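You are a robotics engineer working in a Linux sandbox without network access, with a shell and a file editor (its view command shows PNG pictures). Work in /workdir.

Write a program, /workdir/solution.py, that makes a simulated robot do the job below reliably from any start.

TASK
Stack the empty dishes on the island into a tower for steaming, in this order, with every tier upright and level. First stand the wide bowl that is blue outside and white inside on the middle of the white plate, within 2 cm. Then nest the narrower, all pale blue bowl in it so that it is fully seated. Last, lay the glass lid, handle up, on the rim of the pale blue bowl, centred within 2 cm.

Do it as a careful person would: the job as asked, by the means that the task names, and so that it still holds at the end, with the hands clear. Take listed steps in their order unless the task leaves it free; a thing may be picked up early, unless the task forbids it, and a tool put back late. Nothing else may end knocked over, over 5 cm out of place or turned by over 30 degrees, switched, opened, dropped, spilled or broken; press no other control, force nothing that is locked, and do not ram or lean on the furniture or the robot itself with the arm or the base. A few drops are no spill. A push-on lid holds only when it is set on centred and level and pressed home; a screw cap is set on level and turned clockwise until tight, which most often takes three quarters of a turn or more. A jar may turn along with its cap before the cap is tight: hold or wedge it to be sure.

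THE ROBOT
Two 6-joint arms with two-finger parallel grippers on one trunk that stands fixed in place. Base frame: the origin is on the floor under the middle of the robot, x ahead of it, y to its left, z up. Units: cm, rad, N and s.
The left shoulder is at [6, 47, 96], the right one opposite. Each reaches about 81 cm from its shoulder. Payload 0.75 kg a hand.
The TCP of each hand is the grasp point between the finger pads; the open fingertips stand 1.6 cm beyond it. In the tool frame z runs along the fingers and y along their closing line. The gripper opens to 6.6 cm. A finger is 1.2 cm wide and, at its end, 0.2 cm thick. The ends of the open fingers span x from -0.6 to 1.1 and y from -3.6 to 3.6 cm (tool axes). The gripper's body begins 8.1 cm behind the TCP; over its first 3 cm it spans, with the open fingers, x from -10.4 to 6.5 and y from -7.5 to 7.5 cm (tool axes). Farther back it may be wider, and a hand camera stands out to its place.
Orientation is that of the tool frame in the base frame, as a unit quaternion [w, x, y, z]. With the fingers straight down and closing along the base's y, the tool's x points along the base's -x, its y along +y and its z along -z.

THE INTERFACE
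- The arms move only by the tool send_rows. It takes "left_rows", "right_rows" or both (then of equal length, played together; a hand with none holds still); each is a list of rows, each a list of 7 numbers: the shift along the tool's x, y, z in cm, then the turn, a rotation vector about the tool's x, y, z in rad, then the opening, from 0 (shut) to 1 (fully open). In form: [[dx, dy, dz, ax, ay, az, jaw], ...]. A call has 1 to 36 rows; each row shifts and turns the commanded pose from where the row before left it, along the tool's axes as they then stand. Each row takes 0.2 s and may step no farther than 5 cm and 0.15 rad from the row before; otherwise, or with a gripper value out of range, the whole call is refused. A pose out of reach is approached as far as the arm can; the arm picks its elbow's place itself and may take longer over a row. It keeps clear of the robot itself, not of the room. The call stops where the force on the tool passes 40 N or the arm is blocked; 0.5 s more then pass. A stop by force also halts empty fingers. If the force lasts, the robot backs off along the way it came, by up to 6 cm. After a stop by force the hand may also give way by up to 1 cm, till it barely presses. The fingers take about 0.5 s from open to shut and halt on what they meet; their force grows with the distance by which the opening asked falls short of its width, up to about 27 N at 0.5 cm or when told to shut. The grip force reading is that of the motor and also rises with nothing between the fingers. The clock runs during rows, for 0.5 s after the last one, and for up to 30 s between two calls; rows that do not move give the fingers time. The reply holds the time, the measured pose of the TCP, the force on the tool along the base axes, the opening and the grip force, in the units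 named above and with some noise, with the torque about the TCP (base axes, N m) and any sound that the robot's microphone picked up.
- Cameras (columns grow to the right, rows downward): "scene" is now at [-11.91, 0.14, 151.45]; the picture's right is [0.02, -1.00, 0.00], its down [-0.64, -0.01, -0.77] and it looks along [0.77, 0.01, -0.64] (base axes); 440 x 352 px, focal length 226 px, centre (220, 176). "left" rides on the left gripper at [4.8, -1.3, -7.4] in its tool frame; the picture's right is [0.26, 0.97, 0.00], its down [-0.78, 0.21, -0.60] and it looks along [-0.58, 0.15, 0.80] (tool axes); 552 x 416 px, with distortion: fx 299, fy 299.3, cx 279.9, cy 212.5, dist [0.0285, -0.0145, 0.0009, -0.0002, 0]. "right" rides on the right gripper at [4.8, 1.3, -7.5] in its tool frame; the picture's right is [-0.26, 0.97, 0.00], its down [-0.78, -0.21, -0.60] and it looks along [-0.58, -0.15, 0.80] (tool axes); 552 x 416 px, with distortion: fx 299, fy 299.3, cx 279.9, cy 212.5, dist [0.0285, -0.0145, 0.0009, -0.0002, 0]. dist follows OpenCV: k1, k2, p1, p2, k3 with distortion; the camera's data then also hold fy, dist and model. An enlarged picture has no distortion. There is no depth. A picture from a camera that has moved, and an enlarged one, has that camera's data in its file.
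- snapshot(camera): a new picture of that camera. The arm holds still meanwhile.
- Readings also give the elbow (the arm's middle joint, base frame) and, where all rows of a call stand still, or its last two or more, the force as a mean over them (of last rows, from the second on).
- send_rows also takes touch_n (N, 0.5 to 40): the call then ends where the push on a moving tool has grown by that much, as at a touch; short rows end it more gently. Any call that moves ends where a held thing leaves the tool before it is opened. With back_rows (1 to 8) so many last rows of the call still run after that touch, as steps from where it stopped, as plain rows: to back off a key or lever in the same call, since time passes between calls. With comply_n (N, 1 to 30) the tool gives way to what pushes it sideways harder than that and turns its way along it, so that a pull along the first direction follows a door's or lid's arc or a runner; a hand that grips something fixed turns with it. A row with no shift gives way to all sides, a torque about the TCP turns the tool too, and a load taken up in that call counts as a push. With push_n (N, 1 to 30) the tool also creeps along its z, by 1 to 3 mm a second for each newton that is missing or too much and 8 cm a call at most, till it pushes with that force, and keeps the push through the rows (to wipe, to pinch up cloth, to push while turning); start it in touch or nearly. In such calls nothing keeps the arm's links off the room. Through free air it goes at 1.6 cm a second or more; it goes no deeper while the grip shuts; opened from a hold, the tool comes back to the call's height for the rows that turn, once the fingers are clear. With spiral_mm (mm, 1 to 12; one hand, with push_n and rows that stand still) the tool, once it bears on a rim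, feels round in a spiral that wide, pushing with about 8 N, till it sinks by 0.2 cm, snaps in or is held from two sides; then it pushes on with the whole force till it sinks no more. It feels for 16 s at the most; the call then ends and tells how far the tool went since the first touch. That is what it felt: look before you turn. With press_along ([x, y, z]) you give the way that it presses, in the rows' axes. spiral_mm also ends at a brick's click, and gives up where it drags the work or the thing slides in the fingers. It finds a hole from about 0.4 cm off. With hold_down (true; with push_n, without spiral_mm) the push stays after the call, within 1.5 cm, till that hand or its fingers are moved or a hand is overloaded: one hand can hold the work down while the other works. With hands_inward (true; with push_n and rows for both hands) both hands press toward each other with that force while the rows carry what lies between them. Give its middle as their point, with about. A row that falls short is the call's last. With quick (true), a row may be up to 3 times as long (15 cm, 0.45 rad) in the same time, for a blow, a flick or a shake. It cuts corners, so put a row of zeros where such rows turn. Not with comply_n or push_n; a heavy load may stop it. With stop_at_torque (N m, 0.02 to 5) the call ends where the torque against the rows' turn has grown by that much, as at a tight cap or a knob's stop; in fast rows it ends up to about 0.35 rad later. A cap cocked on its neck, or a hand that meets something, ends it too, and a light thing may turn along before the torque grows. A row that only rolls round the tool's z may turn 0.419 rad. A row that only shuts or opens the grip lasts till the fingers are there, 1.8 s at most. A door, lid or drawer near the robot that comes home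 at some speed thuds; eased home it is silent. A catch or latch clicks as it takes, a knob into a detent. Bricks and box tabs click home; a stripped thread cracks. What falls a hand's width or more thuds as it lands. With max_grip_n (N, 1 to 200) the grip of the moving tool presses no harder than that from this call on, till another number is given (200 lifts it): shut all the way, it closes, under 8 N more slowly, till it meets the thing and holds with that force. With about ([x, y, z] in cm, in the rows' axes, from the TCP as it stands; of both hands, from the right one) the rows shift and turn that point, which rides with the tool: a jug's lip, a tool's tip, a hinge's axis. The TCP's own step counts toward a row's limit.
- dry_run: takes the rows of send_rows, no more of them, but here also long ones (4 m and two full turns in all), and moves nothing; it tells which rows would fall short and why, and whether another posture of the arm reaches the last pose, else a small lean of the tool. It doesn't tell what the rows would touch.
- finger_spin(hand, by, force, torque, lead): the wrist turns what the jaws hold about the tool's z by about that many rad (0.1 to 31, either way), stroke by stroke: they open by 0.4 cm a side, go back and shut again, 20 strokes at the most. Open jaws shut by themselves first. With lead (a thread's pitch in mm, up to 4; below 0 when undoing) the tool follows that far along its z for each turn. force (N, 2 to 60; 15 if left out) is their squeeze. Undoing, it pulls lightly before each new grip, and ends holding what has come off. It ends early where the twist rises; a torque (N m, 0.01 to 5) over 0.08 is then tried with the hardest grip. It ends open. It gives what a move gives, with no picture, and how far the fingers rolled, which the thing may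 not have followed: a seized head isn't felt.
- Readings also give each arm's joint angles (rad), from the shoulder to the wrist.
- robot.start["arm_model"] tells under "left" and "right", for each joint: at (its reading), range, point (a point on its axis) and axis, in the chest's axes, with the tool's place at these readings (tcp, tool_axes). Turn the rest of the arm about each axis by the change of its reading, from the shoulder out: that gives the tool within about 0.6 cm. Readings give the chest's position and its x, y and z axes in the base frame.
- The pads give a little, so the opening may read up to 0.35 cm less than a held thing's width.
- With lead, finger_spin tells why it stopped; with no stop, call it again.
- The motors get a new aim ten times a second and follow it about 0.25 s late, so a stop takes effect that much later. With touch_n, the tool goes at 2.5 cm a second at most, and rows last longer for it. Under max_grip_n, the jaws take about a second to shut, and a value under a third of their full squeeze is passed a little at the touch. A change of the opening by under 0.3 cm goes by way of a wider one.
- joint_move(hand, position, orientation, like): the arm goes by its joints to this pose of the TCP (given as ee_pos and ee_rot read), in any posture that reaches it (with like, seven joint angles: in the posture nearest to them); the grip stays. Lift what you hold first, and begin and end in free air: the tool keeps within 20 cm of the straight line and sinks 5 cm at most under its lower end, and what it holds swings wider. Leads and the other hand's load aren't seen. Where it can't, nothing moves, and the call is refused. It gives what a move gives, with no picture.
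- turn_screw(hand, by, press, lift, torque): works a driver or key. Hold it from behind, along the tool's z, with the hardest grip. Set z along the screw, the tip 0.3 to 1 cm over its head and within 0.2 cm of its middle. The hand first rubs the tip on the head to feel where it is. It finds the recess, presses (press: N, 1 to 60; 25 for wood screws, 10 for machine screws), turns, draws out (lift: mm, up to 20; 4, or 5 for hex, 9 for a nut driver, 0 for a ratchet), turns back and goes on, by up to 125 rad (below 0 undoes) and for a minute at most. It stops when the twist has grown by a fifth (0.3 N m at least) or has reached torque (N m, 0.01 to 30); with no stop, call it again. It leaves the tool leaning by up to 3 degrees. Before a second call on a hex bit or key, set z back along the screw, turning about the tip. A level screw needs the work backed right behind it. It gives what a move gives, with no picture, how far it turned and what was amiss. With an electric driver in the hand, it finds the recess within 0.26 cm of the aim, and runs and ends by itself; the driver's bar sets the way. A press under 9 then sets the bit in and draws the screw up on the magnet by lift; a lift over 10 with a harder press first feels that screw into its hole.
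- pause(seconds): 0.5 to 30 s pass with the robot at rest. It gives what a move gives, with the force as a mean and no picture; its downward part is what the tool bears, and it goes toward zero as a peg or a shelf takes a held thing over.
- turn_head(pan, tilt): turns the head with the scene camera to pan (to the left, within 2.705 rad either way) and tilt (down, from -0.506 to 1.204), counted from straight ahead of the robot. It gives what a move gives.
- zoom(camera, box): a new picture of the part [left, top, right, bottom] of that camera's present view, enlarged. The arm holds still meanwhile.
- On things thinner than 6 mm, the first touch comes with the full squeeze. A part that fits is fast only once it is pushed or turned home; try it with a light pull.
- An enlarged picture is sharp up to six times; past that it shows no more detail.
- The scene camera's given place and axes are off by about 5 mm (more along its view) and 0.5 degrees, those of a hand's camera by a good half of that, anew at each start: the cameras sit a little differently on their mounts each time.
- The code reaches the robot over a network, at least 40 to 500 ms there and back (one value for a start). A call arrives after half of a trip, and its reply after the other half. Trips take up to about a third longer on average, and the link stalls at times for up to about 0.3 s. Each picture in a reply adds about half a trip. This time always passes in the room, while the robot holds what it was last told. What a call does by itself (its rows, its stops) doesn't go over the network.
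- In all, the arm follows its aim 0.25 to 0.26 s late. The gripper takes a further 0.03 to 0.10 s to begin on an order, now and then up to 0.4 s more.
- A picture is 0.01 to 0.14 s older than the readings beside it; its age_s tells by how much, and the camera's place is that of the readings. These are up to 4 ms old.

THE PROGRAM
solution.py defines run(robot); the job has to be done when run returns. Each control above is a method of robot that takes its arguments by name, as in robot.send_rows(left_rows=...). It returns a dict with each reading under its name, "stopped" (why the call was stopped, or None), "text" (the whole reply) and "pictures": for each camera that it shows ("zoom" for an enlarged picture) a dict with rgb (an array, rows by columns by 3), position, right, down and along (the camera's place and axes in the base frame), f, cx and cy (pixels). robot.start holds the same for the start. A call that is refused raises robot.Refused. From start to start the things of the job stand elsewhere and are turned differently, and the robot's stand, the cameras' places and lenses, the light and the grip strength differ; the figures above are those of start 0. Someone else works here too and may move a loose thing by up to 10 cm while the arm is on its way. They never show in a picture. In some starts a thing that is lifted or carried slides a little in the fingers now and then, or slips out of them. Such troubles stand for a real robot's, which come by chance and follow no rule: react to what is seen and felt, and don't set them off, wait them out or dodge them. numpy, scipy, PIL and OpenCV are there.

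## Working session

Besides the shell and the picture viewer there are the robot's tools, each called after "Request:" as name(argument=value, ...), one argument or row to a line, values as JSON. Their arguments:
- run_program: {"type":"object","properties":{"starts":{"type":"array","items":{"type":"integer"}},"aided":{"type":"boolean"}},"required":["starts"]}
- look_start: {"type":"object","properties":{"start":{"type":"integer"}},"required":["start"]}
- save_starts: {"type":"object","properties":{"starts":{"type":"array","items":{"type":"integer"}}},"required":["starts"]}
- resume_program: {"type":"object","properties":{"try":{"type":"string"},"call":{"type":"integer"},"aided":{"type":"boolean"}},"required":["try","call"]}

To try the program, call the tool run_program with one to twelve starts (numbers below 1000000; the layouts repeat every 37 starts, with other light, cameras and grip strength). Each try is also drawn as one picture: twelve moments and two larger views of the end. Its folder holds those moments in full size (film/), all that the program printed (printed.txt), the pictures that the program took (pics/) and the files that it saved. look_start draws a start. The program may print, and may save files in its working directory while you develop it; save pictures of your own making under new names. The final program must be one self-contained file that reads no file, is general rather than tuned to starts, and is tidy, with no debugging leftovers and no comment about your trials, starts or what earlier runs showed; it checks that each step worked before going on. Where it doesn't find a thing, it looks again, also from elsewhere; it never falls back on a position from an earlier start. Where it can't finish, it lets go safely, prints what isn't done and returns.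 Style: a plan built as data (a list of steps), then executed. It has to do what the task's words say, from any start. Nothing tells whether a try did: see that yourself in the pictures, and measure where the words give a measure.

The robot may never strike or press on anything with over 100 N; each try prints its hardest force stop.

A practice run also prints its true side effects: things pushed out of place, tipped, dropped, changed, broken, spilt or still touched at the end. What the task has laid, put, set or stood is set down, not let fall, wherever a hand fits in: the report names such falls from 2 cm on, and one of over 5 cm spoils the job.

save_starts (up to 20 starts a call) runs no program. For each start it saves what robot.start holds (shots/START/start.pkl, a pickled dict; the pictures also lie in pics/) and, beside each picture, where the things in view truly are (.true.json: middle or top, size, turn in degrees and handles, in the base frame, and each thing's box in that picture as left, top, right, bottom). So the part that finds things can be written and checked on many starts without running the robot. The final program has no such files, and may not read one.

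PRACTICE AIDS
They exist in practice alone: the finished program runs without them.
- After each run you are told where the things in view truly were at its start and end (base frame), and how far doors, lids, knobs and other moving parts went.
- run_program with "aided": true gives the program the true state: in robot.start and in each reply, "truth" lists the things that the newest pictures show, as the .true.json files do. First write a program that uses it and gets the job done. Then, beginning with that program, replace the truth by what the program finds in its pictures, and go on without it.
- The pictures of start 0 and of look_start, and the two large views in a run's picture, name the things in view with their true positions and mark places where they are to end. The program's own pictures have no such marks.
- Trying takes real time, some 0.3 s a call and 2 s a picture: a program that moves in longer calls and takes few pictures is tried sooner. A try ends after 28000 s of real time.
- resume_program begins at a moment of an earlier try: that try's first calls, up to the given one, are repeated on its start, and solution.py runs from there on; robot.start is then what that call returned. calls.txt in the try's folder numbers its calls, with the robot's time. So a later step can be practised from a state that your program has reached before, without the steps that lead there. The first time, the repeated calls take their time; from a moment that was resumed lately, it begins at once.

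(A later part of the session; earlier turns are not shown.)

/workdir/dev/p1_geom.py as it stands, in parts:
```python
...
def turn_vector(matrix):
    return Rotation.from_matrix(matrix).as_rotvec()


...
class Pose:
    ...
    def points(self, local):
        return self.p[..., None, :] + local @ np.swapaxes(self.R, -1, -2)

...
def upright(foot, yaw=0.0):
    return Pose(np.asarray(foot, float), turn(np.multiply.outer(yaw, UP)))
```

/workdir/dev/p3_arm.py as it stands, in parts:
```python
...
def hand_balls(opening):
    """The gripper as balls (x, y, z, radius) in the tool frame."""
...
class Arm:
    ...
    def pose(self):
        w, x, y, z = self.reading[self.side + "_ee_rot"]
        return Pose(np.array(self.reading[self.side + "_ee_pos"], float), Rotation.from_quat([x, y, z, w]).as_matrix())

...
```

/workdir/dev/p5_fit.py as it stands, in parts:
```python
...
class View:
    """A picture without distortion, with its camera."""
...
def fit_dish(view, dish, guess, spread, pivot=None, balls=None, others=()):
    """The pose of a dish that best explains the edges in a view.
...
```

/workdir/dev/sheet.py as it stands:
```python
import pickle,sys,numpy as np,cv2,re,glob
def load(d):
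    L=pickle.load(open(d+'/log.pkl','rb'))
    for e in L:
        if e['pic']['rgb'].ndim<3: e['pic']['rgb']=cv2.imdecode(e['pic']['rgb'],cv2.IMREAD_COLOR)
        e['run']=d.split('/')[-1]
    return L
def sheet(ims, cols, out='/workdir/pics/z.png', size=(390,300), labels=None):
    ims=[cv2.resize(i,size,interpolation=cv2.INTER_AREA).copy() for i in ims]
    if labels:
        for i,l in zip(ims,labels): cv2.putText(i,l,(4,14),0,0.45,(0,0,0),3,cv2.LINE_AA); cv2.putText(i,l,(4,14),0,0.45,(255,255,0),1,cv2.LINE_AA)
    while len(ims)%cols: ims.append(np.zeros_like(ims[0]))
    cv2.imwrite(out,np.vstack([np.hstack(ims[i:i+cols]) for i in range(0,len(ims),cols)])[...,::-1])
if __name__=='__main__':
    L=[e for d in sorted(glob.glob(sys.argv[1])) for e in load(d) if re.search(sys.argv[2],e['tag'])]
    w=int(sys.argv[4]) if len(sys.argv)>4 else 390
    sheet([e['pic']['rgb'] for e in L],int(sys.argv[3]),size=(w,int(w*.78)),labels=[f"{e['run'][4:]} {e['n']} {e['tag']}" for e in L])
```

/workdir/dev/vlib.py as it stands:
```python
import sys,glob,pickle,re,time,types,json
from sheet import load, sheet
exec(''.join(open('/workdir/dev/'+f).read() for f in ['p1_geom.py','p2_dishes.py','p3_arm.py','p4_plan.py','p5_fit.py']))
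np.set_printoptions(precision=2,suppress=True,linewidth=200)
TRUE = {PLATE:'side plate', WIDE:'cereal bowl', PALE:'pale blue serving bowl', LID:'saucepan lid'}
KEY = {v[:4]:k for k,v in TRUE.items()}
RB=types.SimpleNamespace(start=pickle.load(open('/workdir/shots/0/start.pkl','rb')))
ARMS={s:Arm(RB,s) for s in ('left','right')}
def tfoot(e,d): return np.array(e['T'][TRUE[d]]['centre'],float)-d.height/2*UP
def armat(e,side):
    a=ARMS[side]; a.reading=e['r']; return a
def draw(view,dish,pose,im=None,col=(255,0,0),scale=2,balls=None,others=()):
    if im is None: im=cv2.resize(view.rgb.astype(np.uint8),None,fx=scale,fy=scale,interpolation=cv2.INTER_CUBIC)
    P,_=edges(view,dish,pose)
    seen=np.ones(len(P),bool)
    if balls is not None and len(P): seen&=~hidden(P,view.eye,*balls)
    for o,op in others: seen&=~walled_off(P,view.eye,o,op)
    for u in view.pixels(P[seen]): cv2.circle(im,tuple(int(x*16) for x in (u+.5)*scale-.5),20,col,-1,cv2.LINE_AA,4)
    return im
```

View /workdir/pics/z.png

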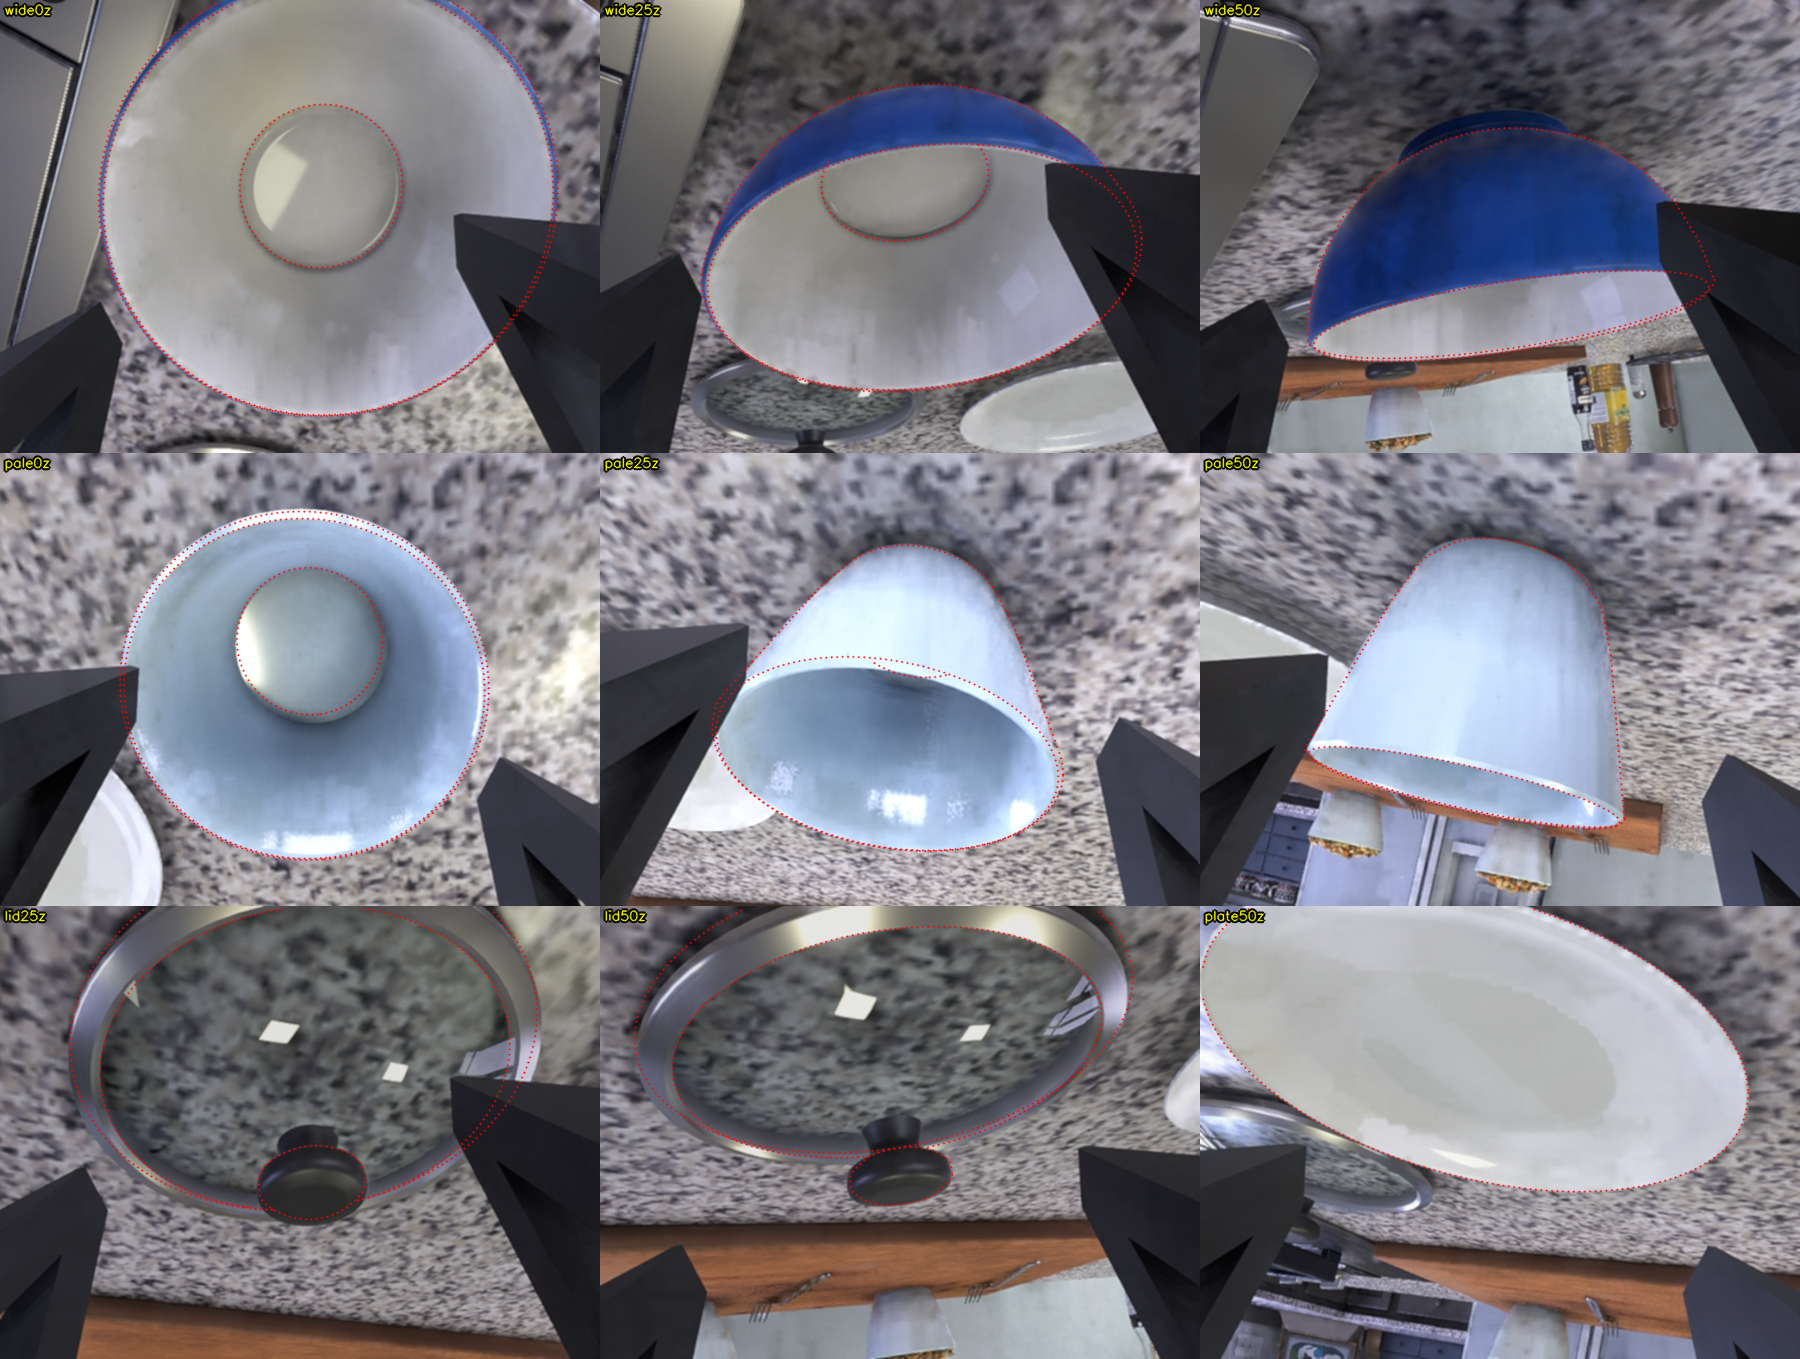

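```bash
cd /workdir/dev; cat > v2.py <<'EOF'
from vlib import *
ims=[];lab=[]
for run in sys.argv[1:]:
  for e in load('../runs/'+run):
    m=re.match('(preh|ath|shuth|lifth|hoverh)_(....)',e['tag'])
    if not m: continue
    d=KEY[m.group(2)]; v=View(e['pic'])
    side=min(ARMS,key=lambda s: np.linalg.norm(np.array(e['r'][s+'_ee_pos'])-v.eye)); a=armat(e,side)
    hb=hand_balls(a.width)[6:]; hb=hb[hb[:,2]>-8]; B=(a.pose.points(hb[:,:3]),hb[:,3])
    g=upright(tfoot(e,d)); top=np.array([0,0,d.height])
    f=fit_dish(v,d,g,[1,1,1,.08,.08],g.p+top,B)
    print(run[4:],e['n'],e['tag'].ljust(12),side[0],f.pose.points(top[None]/2)[0]-g.p-top/2,np.degrees(turn_vector(f.pose.R))[:2],e['T'][TRUE[d]]['tilt'],round(f.support,2),f.count)
    if m.group(1) in ('preh','ath','lifth') and run[-1]!='0': ims.append(draw(v,d,f.pose,balls=B)); lab.append(f"{e['n']} {e['tag']}")
sheet(ims[:20],5,size=(340,256),labels=lab[:20])
EOF
python3 v2.py 009_start1 009_start2
```

```text
start1 17 preh_cere    l [0.94 0.42 0.27] [-5.47  4.18] 0 0.97 202
start1 20 ath_cere     l [-0.69 -0.03  0.23] [-0.61  8.06] 0 0.68 210
start1 22 shuth_cere   l [-0.37  0.53 -0.54] [3.43 7.39] 4 0.66 175
start1 24 lifth_cere   l [1.19 0.46 0.61] [  2.42 -11.52] 17 0.91 181
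start1 27 hoverh_cere  l [1.22 0.41 0.64] [ 2.64 -9.1 ] 15 0.93 179
start1 48 preh_cere    l [0.94 0.03 1.09] [-1.9   0.36] 5 0.94 209
start1 51 ath_cere     l [1.08 0.43 1.09] [-1.71  1.07] 5 0.94 206
start1 53 shuth_cere   l [1.07 0.42 1.2 ] [-3.31 -2.81] 7 0.9 175
start1 55 lifth_cere   l [0.76 0.23 1.12] [  5.27 -10.48] 18 0.93 179
start1 58 hoverh_cere  l [0.82 0.32 1.13] [ 6.11 -9.55] 17 0.93 182
start1 83 preh_pale    l [0.67 0.22 1.92] [-7.24  1.13] 0 0.87 201
start1 88 ath_pale     l [0.13 0.54 1.98] [-11.65  -2.08] 1 0.75 212
start1 90 shuth_pale   l [-0.05 -0.65 -0.14] [-7.22  2.14] 19 0.64 138
start1 93 lifth_pale   l [-0.18 -0.34 -1.82] [ 7.97 -0.92] 19 0.59 194
start1 98 hoverh_pale  l [-0.92  0.75 -1.01] [9.43 9.1 ] 19 0.59 137
start1 120 preh_sauc    r [-0.26 -0.04  0.56] [ 0.48 -2.43] 0 0.83 220
start1 123 ath_sauc     r [-1.03 -0.21  0.38] [2.81 6.31] 0 0.61 302
start1 125 shuth_sauc   r [-0.5   0.19  0.51] [ 2.85 -1.37] 0 0.69 298
start1 128 lifth_sauc   r [-0.53  0.18  0.49] [ 1.87 -1.63] 1 0.71 295
start1 131 hoverh_sauc  r [-0.52  0.19  0.5 ] [ 1.41 -0.9 ] 1 0.71 298
start1 156 preh_sauc    l [-1.04  0.64 -0.05] [0.39 1.06] 0 0.63 208
start1 161 ath_sauc     l [ 0.79  1.13 -0.31] [-5.78  2.75] 0 0.69 288
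start1 163 shuth_sauc   l [-1.03  0.36  1.32] [0.44 4.76] 4 0.76 265
start1 166 lifth_sauc   l [-1.23  1.26 -0.23] [-0.56 -2.32] 5 0.69 287
start1 171 hoverh_sauc  l [1.03 0.71 0.05] [-0.01  2.32] 6 0.71 287
start2 17 preh_cere    l [-0.75 -1.03  0.62] [-1.92  0.64] 0 0.71 112
start2 26 preh_cere    r [ 0.29  0.06 -0.05] [ 1.18 -1.79] 0 0.92 216
start2 28 ath_cere     r [ 0.22 -0.14  0.05] [ 0.81 -1.94] 0 0.94 228
start2 30 shuth_cere   r [-0.02 -0.16  0.15] [ 0.31 -0.17] 0 0.82 175
start2 33 lifth_cere   r [-0.12 -0.1   0.15] [0.77 0.28] 1 0.8 172
start2 36 hoverh_cere  r [-0.24 -0.07  0.11] [0.31 0.51] 0 0.82 176
start2 60 preh_pale    l [-0.53 -0.44  0.81] [ 0.86 -1.29] 0 0.73 198
start2 62 ath_pale     l [ 0.04 -0.11  0.15] [ 1.31 -2.53] 0 0.68 193
start2 64 shuth_pale   l [-0.25 -0.01  0.69] [ 0.44 -0.8 ] 1 0.57 176
start2 66 lifth_pale   l [-0.41 -0.15  0.75] [2.73 0.14] 3 0.56 171
start2 69 hoverh_pale  l [-1.01 -0.2   1.62] [ 2.25 -1.  ] 4 0.6 171
start2 96 preh_sauc    r [-0.1  -0.66  0.39] [ 0.23 -3.06] 0 0.93 204
start2 99 ath_sauc     r [0.32 0.55 0.09] [-1.58 -1.71] 0 0.65 291
start2 101 shuth_sauc   r [-0.16  0.22  0.09] [-0.87 -2.51] 0 0.66 286
start2 104 lifth_sauc   r [0.11 0.47 0.11] [-1.43 -1.33] 1 0.66 282
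start2 109 hoverh_sauc  r [-0.13  0.7  -0.03] [-1.16 -1.86] 0 0.66 279
```

View /workdir/pics/z.png

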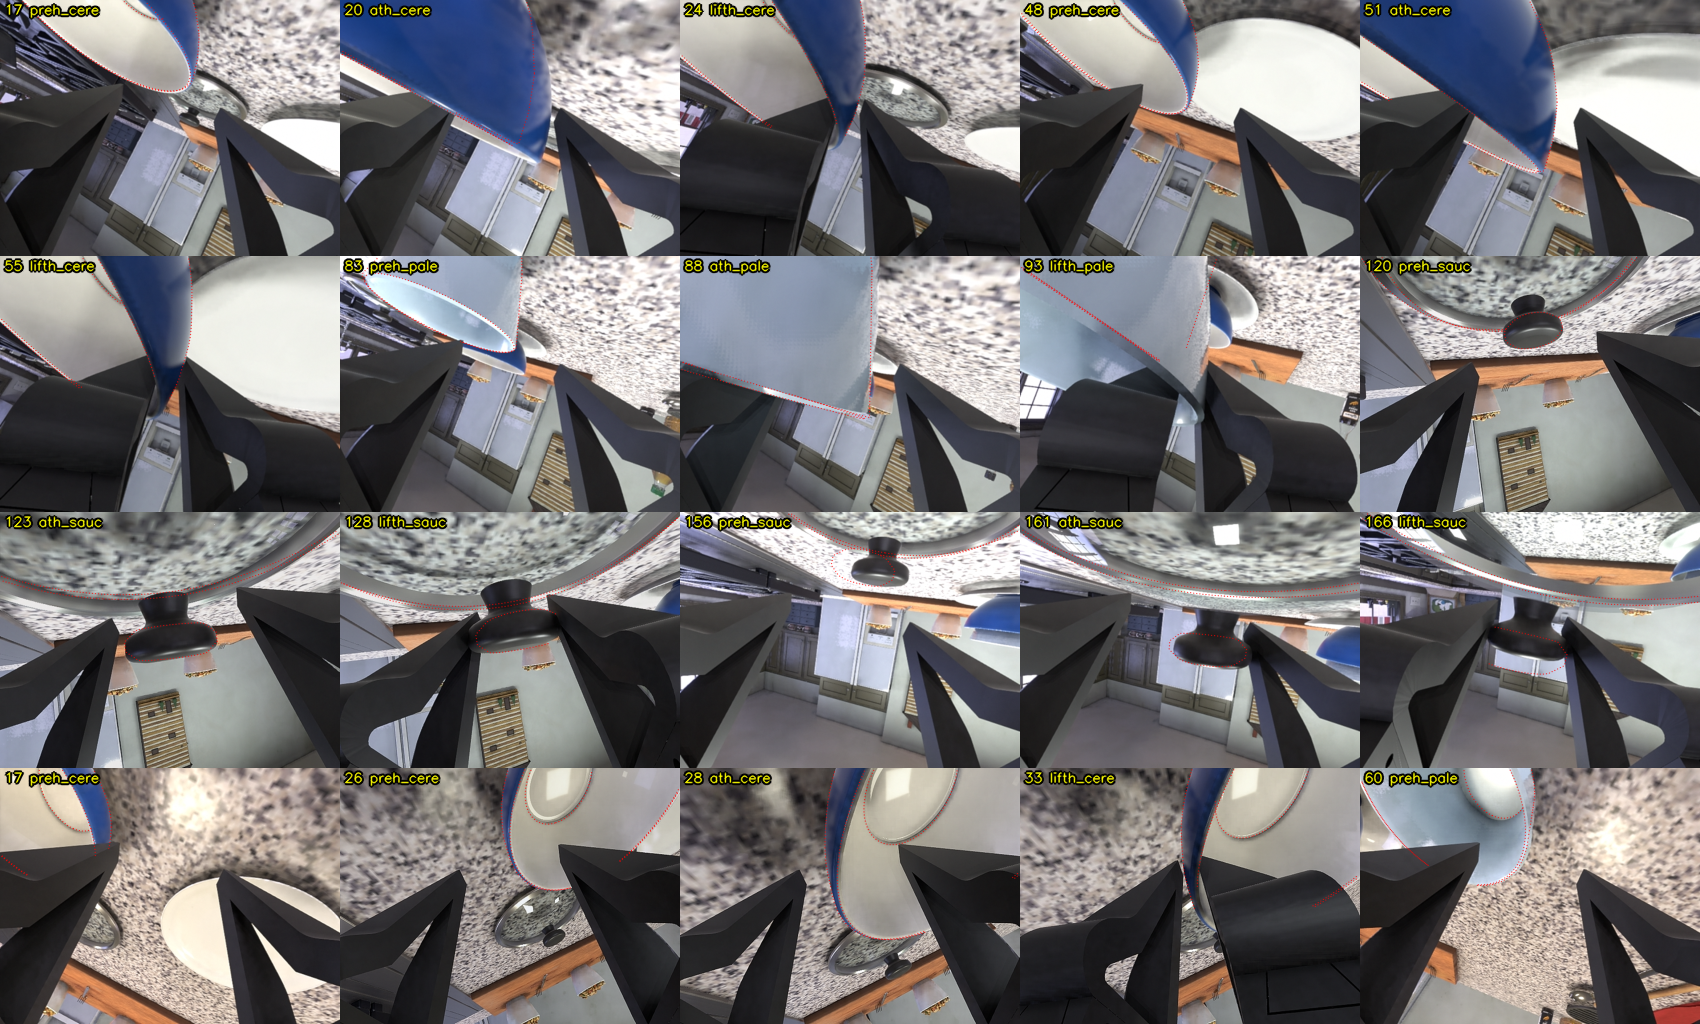

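```bash
cd /workdir; ls -la dev; cat dev/p1_geom.py dev/p2_dishes.py
```

```text
total 108
drwxr-xr-x 2 agent agent 4096 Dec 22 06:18 .
drwxr-xr-x 7 agent agent 4096 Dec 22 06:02 ..
-rw-r--r-- 1 agent agent 1184 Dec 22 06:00 a4.py
-rw-r--r-- 1 agent agent 4420 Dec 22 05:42 base.py
-rw-r--r-- 1 agent agent 1084 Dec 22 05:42 e1.py
-rw-r--r-- 1 agent agent 3222 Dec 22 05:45 e2.py
-rw-r--r-- 1 agent agent 1191 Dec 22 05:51 e3.py
-rw-r--r-- 1 agent agent 1104 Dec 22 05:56 e4.py
-rw-r--r-- 1 agent agent 2420 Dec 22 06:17 p1_geom.py
-rw-r--r-- 1 agent agent 1852 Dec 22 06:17 p2_dishes.py
-rw-r--r-- 1 agent agent 6709 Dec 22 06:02 p3_arm.py
-rw-r--r-- 1 agent agent 4383 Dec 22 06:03 p4_plan.py
-rw-r--r-- 1 agent agent 8000 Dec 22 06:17 p5_fit.py
-rw-r--r-- 1 agent agent  420 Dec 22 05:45 reach.py
-rw-r--r-- 1 agent agent 1050 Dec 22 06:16 sheet.py
-rw-r--r-- 1 agent agent 1229 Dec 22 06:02 t_plan.py
-rw-r--r-- 1 agent agent  732 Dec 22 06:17 v1.py
-rw-r--r-- 1 agent agent  877 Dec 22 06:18 v2.py
-rw-r--r-- 1 agent agent 1176 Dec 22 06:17 vlib.py
-rw-r--r-- 1 agent agent 1497 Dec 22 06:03 x5_aided.py
-rw-r--r-- 1 agent agent 5464 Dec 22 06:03 x6_task.py
-rw-r--r-- 1 agent agent  701 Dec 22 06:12 x7.py
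"""Stacks plate, wide bowl, pale bowl and glass lid into a steaming tower.

Lengths are in cm and angles in rad, in the robot's base frame unless a name says otherwise.
"""
from dataclasses import dataclass
from functools import cached_property

import cv2
import numpy as np
from scipy.spatial.transform import Rotation

UP = np.array([0.0, 0.0, 1.0])
COUNTER_Z = 91.4


# ---------------------------------------------------------------------------- geometry

def unit(v):
    return v / np.linalg.norm(v, axis=-1, keepdims=True)


def flat(v):
    return v * np.array([1.0, 1.0, 0.0])


def gap(a, b):
    """Horizontal distance."""
    return np.linalg.norm(flat(a - b), axis=-1)


def heading(azimuth, elevation=0.0):
    azimuth, elevation = np.broadcast_arrays(azimuth, elevation)
    return np.stack([np.cos(azimuth) * np.cos(elevation), np.sin(azimuth) * np.cos(elevation), np.sin(elevation)], -1)


def turn(vector):
    return Rotation.from_rotvec(vector).as_matrix()


def turn_vector(matrix):
    return Rotation.from_matrix(matrix).as_rotvec()


def axes_from(y, z):
    return np.stack([np.cross(y, z), y, z], -1)


def wrapped(angle):
    return (angle + np.pi) % (2 * np.pi) - np.pi


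@dataclass
class Pose:
    """Place and axes of a hand's TCP or of the middle of a dish's foot. Either may be a batch."""
    p: np.ndarray
    R: np.ndarray

    def __matmul__(self, other):
        return Pose(self.p + (self.R @ other.p[..., None])[..., 0], self.R @ other.R)

    def inverse(self):
        return Pose(-self.R.T @ self.p, self.R.T)

    def shifted(self, by):
        return Pose(self.p + by, self.R)

    def points(self, local):
        return self.p[..., None, :] + local @ np.swapaxes(self.R, -1, -2)

    def toward(self, other, shares):
        """The poses at the given shares of the straight way to another pose."""
        shares = np.asarray(shares)[:, None]
        return Pose(self.p + shares * (other.p - self.p), turn(shares * turn_vector(other.R @ self.R.T)) @ self.R)

    def levelled(self):
        """The same pose with its z turned upright the shortest way."""
        about = np.cross(self.R[:, 2], UP)
        return Pose(self.p, turn(about / np.sinc(self.tilt / np.pi)) @ self.R)

    @property
    def tilt(self):
        return np.arccos(np.clip(self.R[2, 2], -1, 1))


def upright(foot, yaw=0.0):
    return Pose(np.asarray(foot, float), turn(np.multiply.outer(yaw, UP)))


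# ---------------------------------------------------------------------------- the dishes

@dataclass(frozen=True)
class Dish:
    """A round dish. All pairs are (radius, height above the foot)."""
    name: str
    outline: tuple             # its opaque, convex part, from the bottom up
    rings: tuple               # circles that show as edges
    bulk: tuple                # cylinders that hold it, the widest first
    seat: float = 0.0          # height at which the next tier's foot rests in or on it
    pinch: tuple = ()          # where it is gripped: the middle of the rim, or the knob
    flare: float = 0.0         # slant of the gripped wall
    width: tuple = ()          # least and greatest opening of fingers that hold it
    loose: float = 6.6         # opening that lets it go

    @property
    def radius(self):
        return self.bulk[0][0]

    @property
    def height(self):
        return self.bulk[-1][1]


PLATE = Dish("white plate", outline=((5.5, 0.0), (9.9, 1.8), (9.9, 1.95)), rings=(), bulk=((10.0, 2.0),), seat=0.6)
WIDE = Dish("wide blue and white bowl",
            outline=((3.6, 0.7), (5.0, 1.6), (6.0, 2.7), (6.75, 4.0), (7.2, 5.3), (7.45, 6.6)),
            rings=((7.25, 6.78), (3.4, 0.9)), bulk=((7.5, 6.8),), seat=0.8,
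            pinch=(7.5, 6.8), flare=0.35, width=(0.35, 2.0), loose=3.2)
PALE = Dish("pale blue bowl",
            outline=((3.1, 0.0), (3.7, 0.7), (4.3, 2.3), (5.0, 5.0), (5.9, 8.2)),
            rings=((5.75, 8.3), (3.2, 0.6)), bulk=((6.0, 8.3),), seat=8.35,
            pinch=(5.75, 8.3), flare=0.26, width=(0.2, 1.5), loose=2.0)
LID = Dish("glass lid", outline=((1.5, 4.6), (1.95, 5.0), (1.95, 5.4), (1.5, 5.8)),
           rings=((9.0, 0.6), (7.9, 1.3)), bulk=((9.0, 1.5), (6.0, 3.0), (2.0, 5.8)),
           pinch=(0.0, 5.1), width=(1.5, 4.6))
DISHES = (PLATE, WIDE, PALE, LID)
```

```bash
cd /workdir; cat dev/p3_arm.py dev/p4_plan.py
```

```text
# ---------------------------------------------------------------------------- the arms

FULL_OPENING = 6.6
PLAY = np.radians([0.15, 1.0, 0.42, 0.24, 0.3, 0.2])    # how far each joint trails its command


def hand_balls(opening):
    """The gripper as balls (x, y, z, radius) in the tool frame."""
    balls = [(0, 0, -12.5, 3.8), (0, 0, -16, 3.8), (0, 0, -20, 4.0), (-7.8, 0, -10.8, 3.2), (-4.5, 0, -12.5, 2.2),
             (5.3, 0, -8.2, 2.0)]
    for side in (-1, 1):
        balls += [(0, side * 2.2, -10, 3.0), (0, side * 5.6, -9.8, 2.4)]
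        balls += [(0.2, side * (opening / 2 + 0.75 * r), z, r)
                  for z, r in ((1.0, 0.6), (0.0, 0.7), (-1.3, 1.0), (-3.0, 1.4), (-5.0, 1.9), (-7.0, 2.2))]
    return np.array(balls, float)


class Arm:
    """One arm: its kinematics, and moves that make up for the play in its joints."""

    def __init__(self, robot, side):
        self.robot, self.side = robot, side
        self.reading = robot.start
        model = robot.start["arm_model"][side]
        shoulder, elbow, wrist = (np.array(model["point"][i]) for i in (1, 3, 5))
        self.shoulder = shoulder + robot.start["chest position"]
        self.upper, self.fore = np.linalg.norm(elbow - shoulder), np.linalg.norm(wrist - elbow)
        self.hand = np.linalg.norm(model["tcp"] - wrist)
        self.opening = FULL_OPENING
        self.lead = np.zeros(6)
        self.home = self.forward(np.array([0.15 * np.sign(self.shoulder[1]), 1.75, -1.35, 0.0, 1.6, 0.0]))

    @property
    def pose(self):
        w, x, y, z = self.reading[self.side + "_ee_rot"]
        return Pose(np.array(self.reading[self.side + "_ee_pos"], float), Rotation.from_quat([x, y, z, w]).as_matrix())

    @property
    def width(self):
        return self.reading[self.side + "_width"]

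    def forward(self, q):
        """TCP pose for joints (azimuth, upper arm's elevation, elbow bend, roll, pitch, roll)."""
        fore = heading(q[..., 0], q[..., 1] + q[..., 2])
        R = axes_from(heading(q[..., 0] + np.pi / 2), fore) @ Rotation.from_euler("ZYZ", q[..., 3:]).as_matrix()
        elbow = self.shoulder + self.upper * heading(q[..., 0], q[..., 1])
        return Pose(elbow + self.fore * fore + self.hand * R[..., 2], R)

    def joints(self, pose):
        """The elbow-up joints for a TCP pose; one out of reach gives a straight arm."""
        w = pose.p - self.hand * pose.R[..., 2] - self.shoulder
        azimuth = np.arctan2(w[..., 1], w[..., 0])
        cos_bend = ((w ** 2).sum(-1) - self.upper ** 2 - self.fore ** 2) / (2 * self.upper * self.fore)
        bend = -np.arccos(np.clip(cos_bend, -1, 1))
        rise = (np.arctan2(w[..., 2], np.hypot(w[..., 0], w[..., 1]))
                - np.arctan2(self.fore * np.sin(bend), self.upper + self.fore * np.cos(bend)))
        W = np.swapaxes(axes_from(heading(azimuth + np.pi / 2), heading(azimuth, rise + bend)), -1, -2) @ pose.R
        return np.stack([azimuth, rise, bend, np.arctan2(W[..., 1, 2], W[..., 0, 2]),
                         np.arccos(np.clip(W[..., 2, 2], -1, 1)), np.arctan2(W[..., 2, 1], -W[..., 2, 0])], -1)

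    def strain(self, pose):
        """How awkward a TCP pose is; infinite where the arm cannot take it."""
        _, rise, bend, roll, pitch, spin = np.moveaxis(np.abs(self.joints(pose)), -1, 0)
        fits = (bend > 0.2) & (bend < 2.6) & (rise < 2.6) & (roll < 2.2) & (pitch > 0.15) & (pitch < 2.12) & (spin < 2.8)
        cost = 6 * np.maximum(0.6 - bend, 0) ** 2 + 2 * np.maximum(0.45 - pitch, 0) + 0.1 * roll + 0.05 * spin
        return np.where(fits, cost, np.inf)

    def balls(self, pose, opening):
        """Middles and radii of the balls that make up the gripper and the forearm."""
        hand = hand_balls(opening)
        q = self.joints(pose)
        fore = heading(q[..., 0], q[..., 1] + q[..., 2])[..., None, :]
        wrist = (pose.p - self.hand * pose.R[..., 2])[..., None, :]
        forearm = wrist - np.arange(4.0, self.fore, 4.0)[:, None] * fore
        return (np.concatenate([pose.points(hand[:, :3]), forearm], -2),
                np.concatenate([hand[:, 3], np.full(forearm.shape[-2], 3.6)]))

    def send(self, rows):
        """Plays rows of shift and turn; False if the robot stopped them."""
        rows = [[*map(float, row), self.opening / FULL_OPENING] for row in rows]
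        for first in range(0, len(rows), 36):
            self.reading = self.robot.send_rows(**{self.side + "_rows": rows[first:first + 36]})
            if self.reading["stopped"]:
                self.lead = np.zeros(6)
                return False
        return True

    def follow(self, path, pressing=False):
        """Runs through joint positions, each joint commanded ahead by its play in the way it goes."""
        now = self.joints(self.pose)
        aims, lead, last = [now + self.lead], self.lead, now
        for q in path:
            lead = np.clip(lead + 10 * (q - last), -PLAY, PLAY)
            aims.append(q + lead)
            last = q
        poses = self.forward(np.array(aims))
        rows = []
        for i in range(len(path)):
            a, b = Pose(poses.p[i], poses.R[i]), Pose(poses.p[i + 1], poses.R[i + 1])
            step = a.inverse() @ b
            count = int(max(np.linalg.norm(step.p) / 4.5, np.linalg.norm(turn_vector(step.R)) / 0.14)) + 1
            rows += [np.r_[step.p, turn_vector(step.R)] / count] * count
        if not self.send(rows):
            return False
        self.lead = aims[-1] - self.joints(self.pose)
        if not pressing:
            self.lead = np.clip(self.lead, -PLAY, PLAY)
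        return True

    def line(self, goal, step=1.5, pressing=False):
        """Moves the TCP straight to a pose."""
        start = self.pose
        count = int(max(np.linalg.norm(goal.p - start.p), 30 * np.linalg.norm(turn_vector(goal.R @ start.R.T))) / step) + 1
        return self.follow(self.joints(start.toward(goal, np.arange(1, count + 1) / count)), pressing)

    def reach(self, goal, step=1.5, within=0.2):
        """Moves straight to a pose and corrects what is missing."""
        for _ in range(4):
            if not self.line(goal, step):
                return False
            if np.linalg.norm(self.pose.p - goal.p) < within:
                break
        return np.linalg.norm(self.pose.p - goal.p) < 1.5

    def swing(self, goal):
        """Moves the empty hand to a pose by its joints."""
        start, end = self.joints(self.pose), self.joints(goal)
        count = int(np.abs((end - start) * [1.3, 1, 1, 0.6, 0.8, 0.6]).max() / 0.06) + 1
        return self.follow(np.linspace(start, end, count + 1)[1:])

    def open_to(self, opening):
        self.opening = opening
        return self.send(np.zeros((3, 6)))


# ---------------------------------------------------------------------------- choosing grips

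APPROACH_OPENING = 5.4
YAWS = np.radians(np.arange(0, 360, 10.0))


def grip_pose(dish, lean, flip):
    """TCP pose in the dish's frame: on the rim's wall or the knob, leaning about the closing line."""
    radius, height = dish.pinch
    outward = heading(0.0, -dish.flare)
    downward = heading(0.0, -dish.flare - np.pi / 2)
    fingers = np.cos(lean) * downward + np.sin(lean) * np.array([0.0, 1.0, 0.0])
    return Pose(np.array([radius, 0.0, height]), axes_from(flip * outward, fingers))


def backed_off(dish, pose):
    """The TCP pose drawn back from a grip until the fingertips are above the dish."""
    steep = -pose.R[..., 2:, 2]
    if dish is LID:
        return pose.shifted(-5.0 * pose.R[..., 2] + (2.5 - 2.5 * steep) * UP)
    return pose.shifted(-(1.6 + (4.6 - steep) / steep) * pose.R[..., 2])


def clearance(middles, radii, others):
    """Least distance of balls from the counter and from the dishes that stand in `others`."""
    room = middles[..., 2] - COUNTER_Z
    for dish, pose in others.items():
        for radius, height in dish.bulk:
            beside, above = gap(middles, pose.p) - radius, middles[..., 2] - pose.p[2] - height
            room = np.minimum(room, np.hypot(np.maximum(beside, 0), np.maximum(above, 0)))
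    return (room - radii).min(-1)


def hidden(points, eye, middles, radii):
    """Which points the balls hide from an eye."""
    rays = points - eye
    lengths = np.linalg.norm(rays, axis=-1)
    along = (middles - eye) @ np.swapaxes(rays / lengths[..., None], -1, -2)
    beside = ((middles - eye) ** 2).sum(-1)[..., None] - along ** 2
    return ((beside < radii[:, None] ** 2) & (along > 0) & (along < lengths[..., None, :] + radii[:, None])).any(-2)


def station_cost(arm, dish, grip, foot, lift, others, eye, sight):
    """For each of YAWS, the cost of gripping a dish that stands at `foot` and raising it by `lift`."""
    pose = upright(foot, YAWS) @ grip
    cost = sum(arm.strain(p) for p in (pose, pose.shifted(lift * UP), backed_off(dish, pose))) / 3
    middles, radii = arm.balls(pose, FULL_OPENING if dish is LID else APPROACH_OPENING)
    body = radii > 1.2
    room = clearance(middles[..., body, :], radii[body], others)
    rim = foot + dish.radius * heading(YAWS) + dish.bulk[0][1] * UP
    covered = hidden(rim, eye, middles, radii).mean(-1)
    return np.where(room > 0.7, cost + 0.3 * np.maximum(3.0 - room, 0) + sight * covered, np.inf)


def carry_height(dish, start, end, others):
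    """Height of the foot at which a dish passes over all that stands along its way."""
    way = np.linspace(start, end, 30)
    tops = [pose.p[2] + height for other, pose in others.items() for radius, height in other.bulk
            if gap(way, pose.p).min() < radius + dish.radius + 2.0]
    return max(tops + [start[2], end[2]]) + 2.2


@dataclass
class Carry:
    """A way to take a dish from one place to another with one arm."""
    cost: float
    arm: Arm
    grip: Pose
    start: Pose
    end: Pose
    height: float


def plan_carry(arms, dish, start, end, others, eye):
    """The easiest Carry between two places of the foot, or None."""
    height = carry_height(dish, start, end, others)
    leans = np.radians(np.arange(-70, 71, 5) if dish is LID else np.arange(-60, 61, 5))
    options = []
    for arm in arms:
        for lean in leans:
            for flip in (1,) if dish is LID else (1, -1):
                grip = grip_pose(dish, lean, flip)
                taking = station_cost(arm, dish, grip, start, height - start[2], others, eye, 0.3)
                putting = station_cost(arm, dish, grip, end, height - end[2], others, eye, 2.0)
                total = (taking[:, None] + putting + 0.15 * np.abs(wrapped(YAWS[:, None] - YAWS))
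                         + (0.5 if dish is LID else 2.0) * lean ** 2)
                i, j = np.unravel_index(total.argmin(), total.shape)
                options.append(Carry(total[i, j], arm, grip, upright(start, YAWS[i]), upright(end, YAWS[j]), height))
    for carry in sorted(options, key=lambda c: c.cost):
        a, b = (pose.shifted((height - pose.p[2]) * UP) @ carry.grip for pose in (carry.start, carry.end))
        if np.isfinite(carry.cost + carry.arm.strain(a.toward(b, np.linspace(0, 1, 12))).sum()):
            return carry
    return None
```

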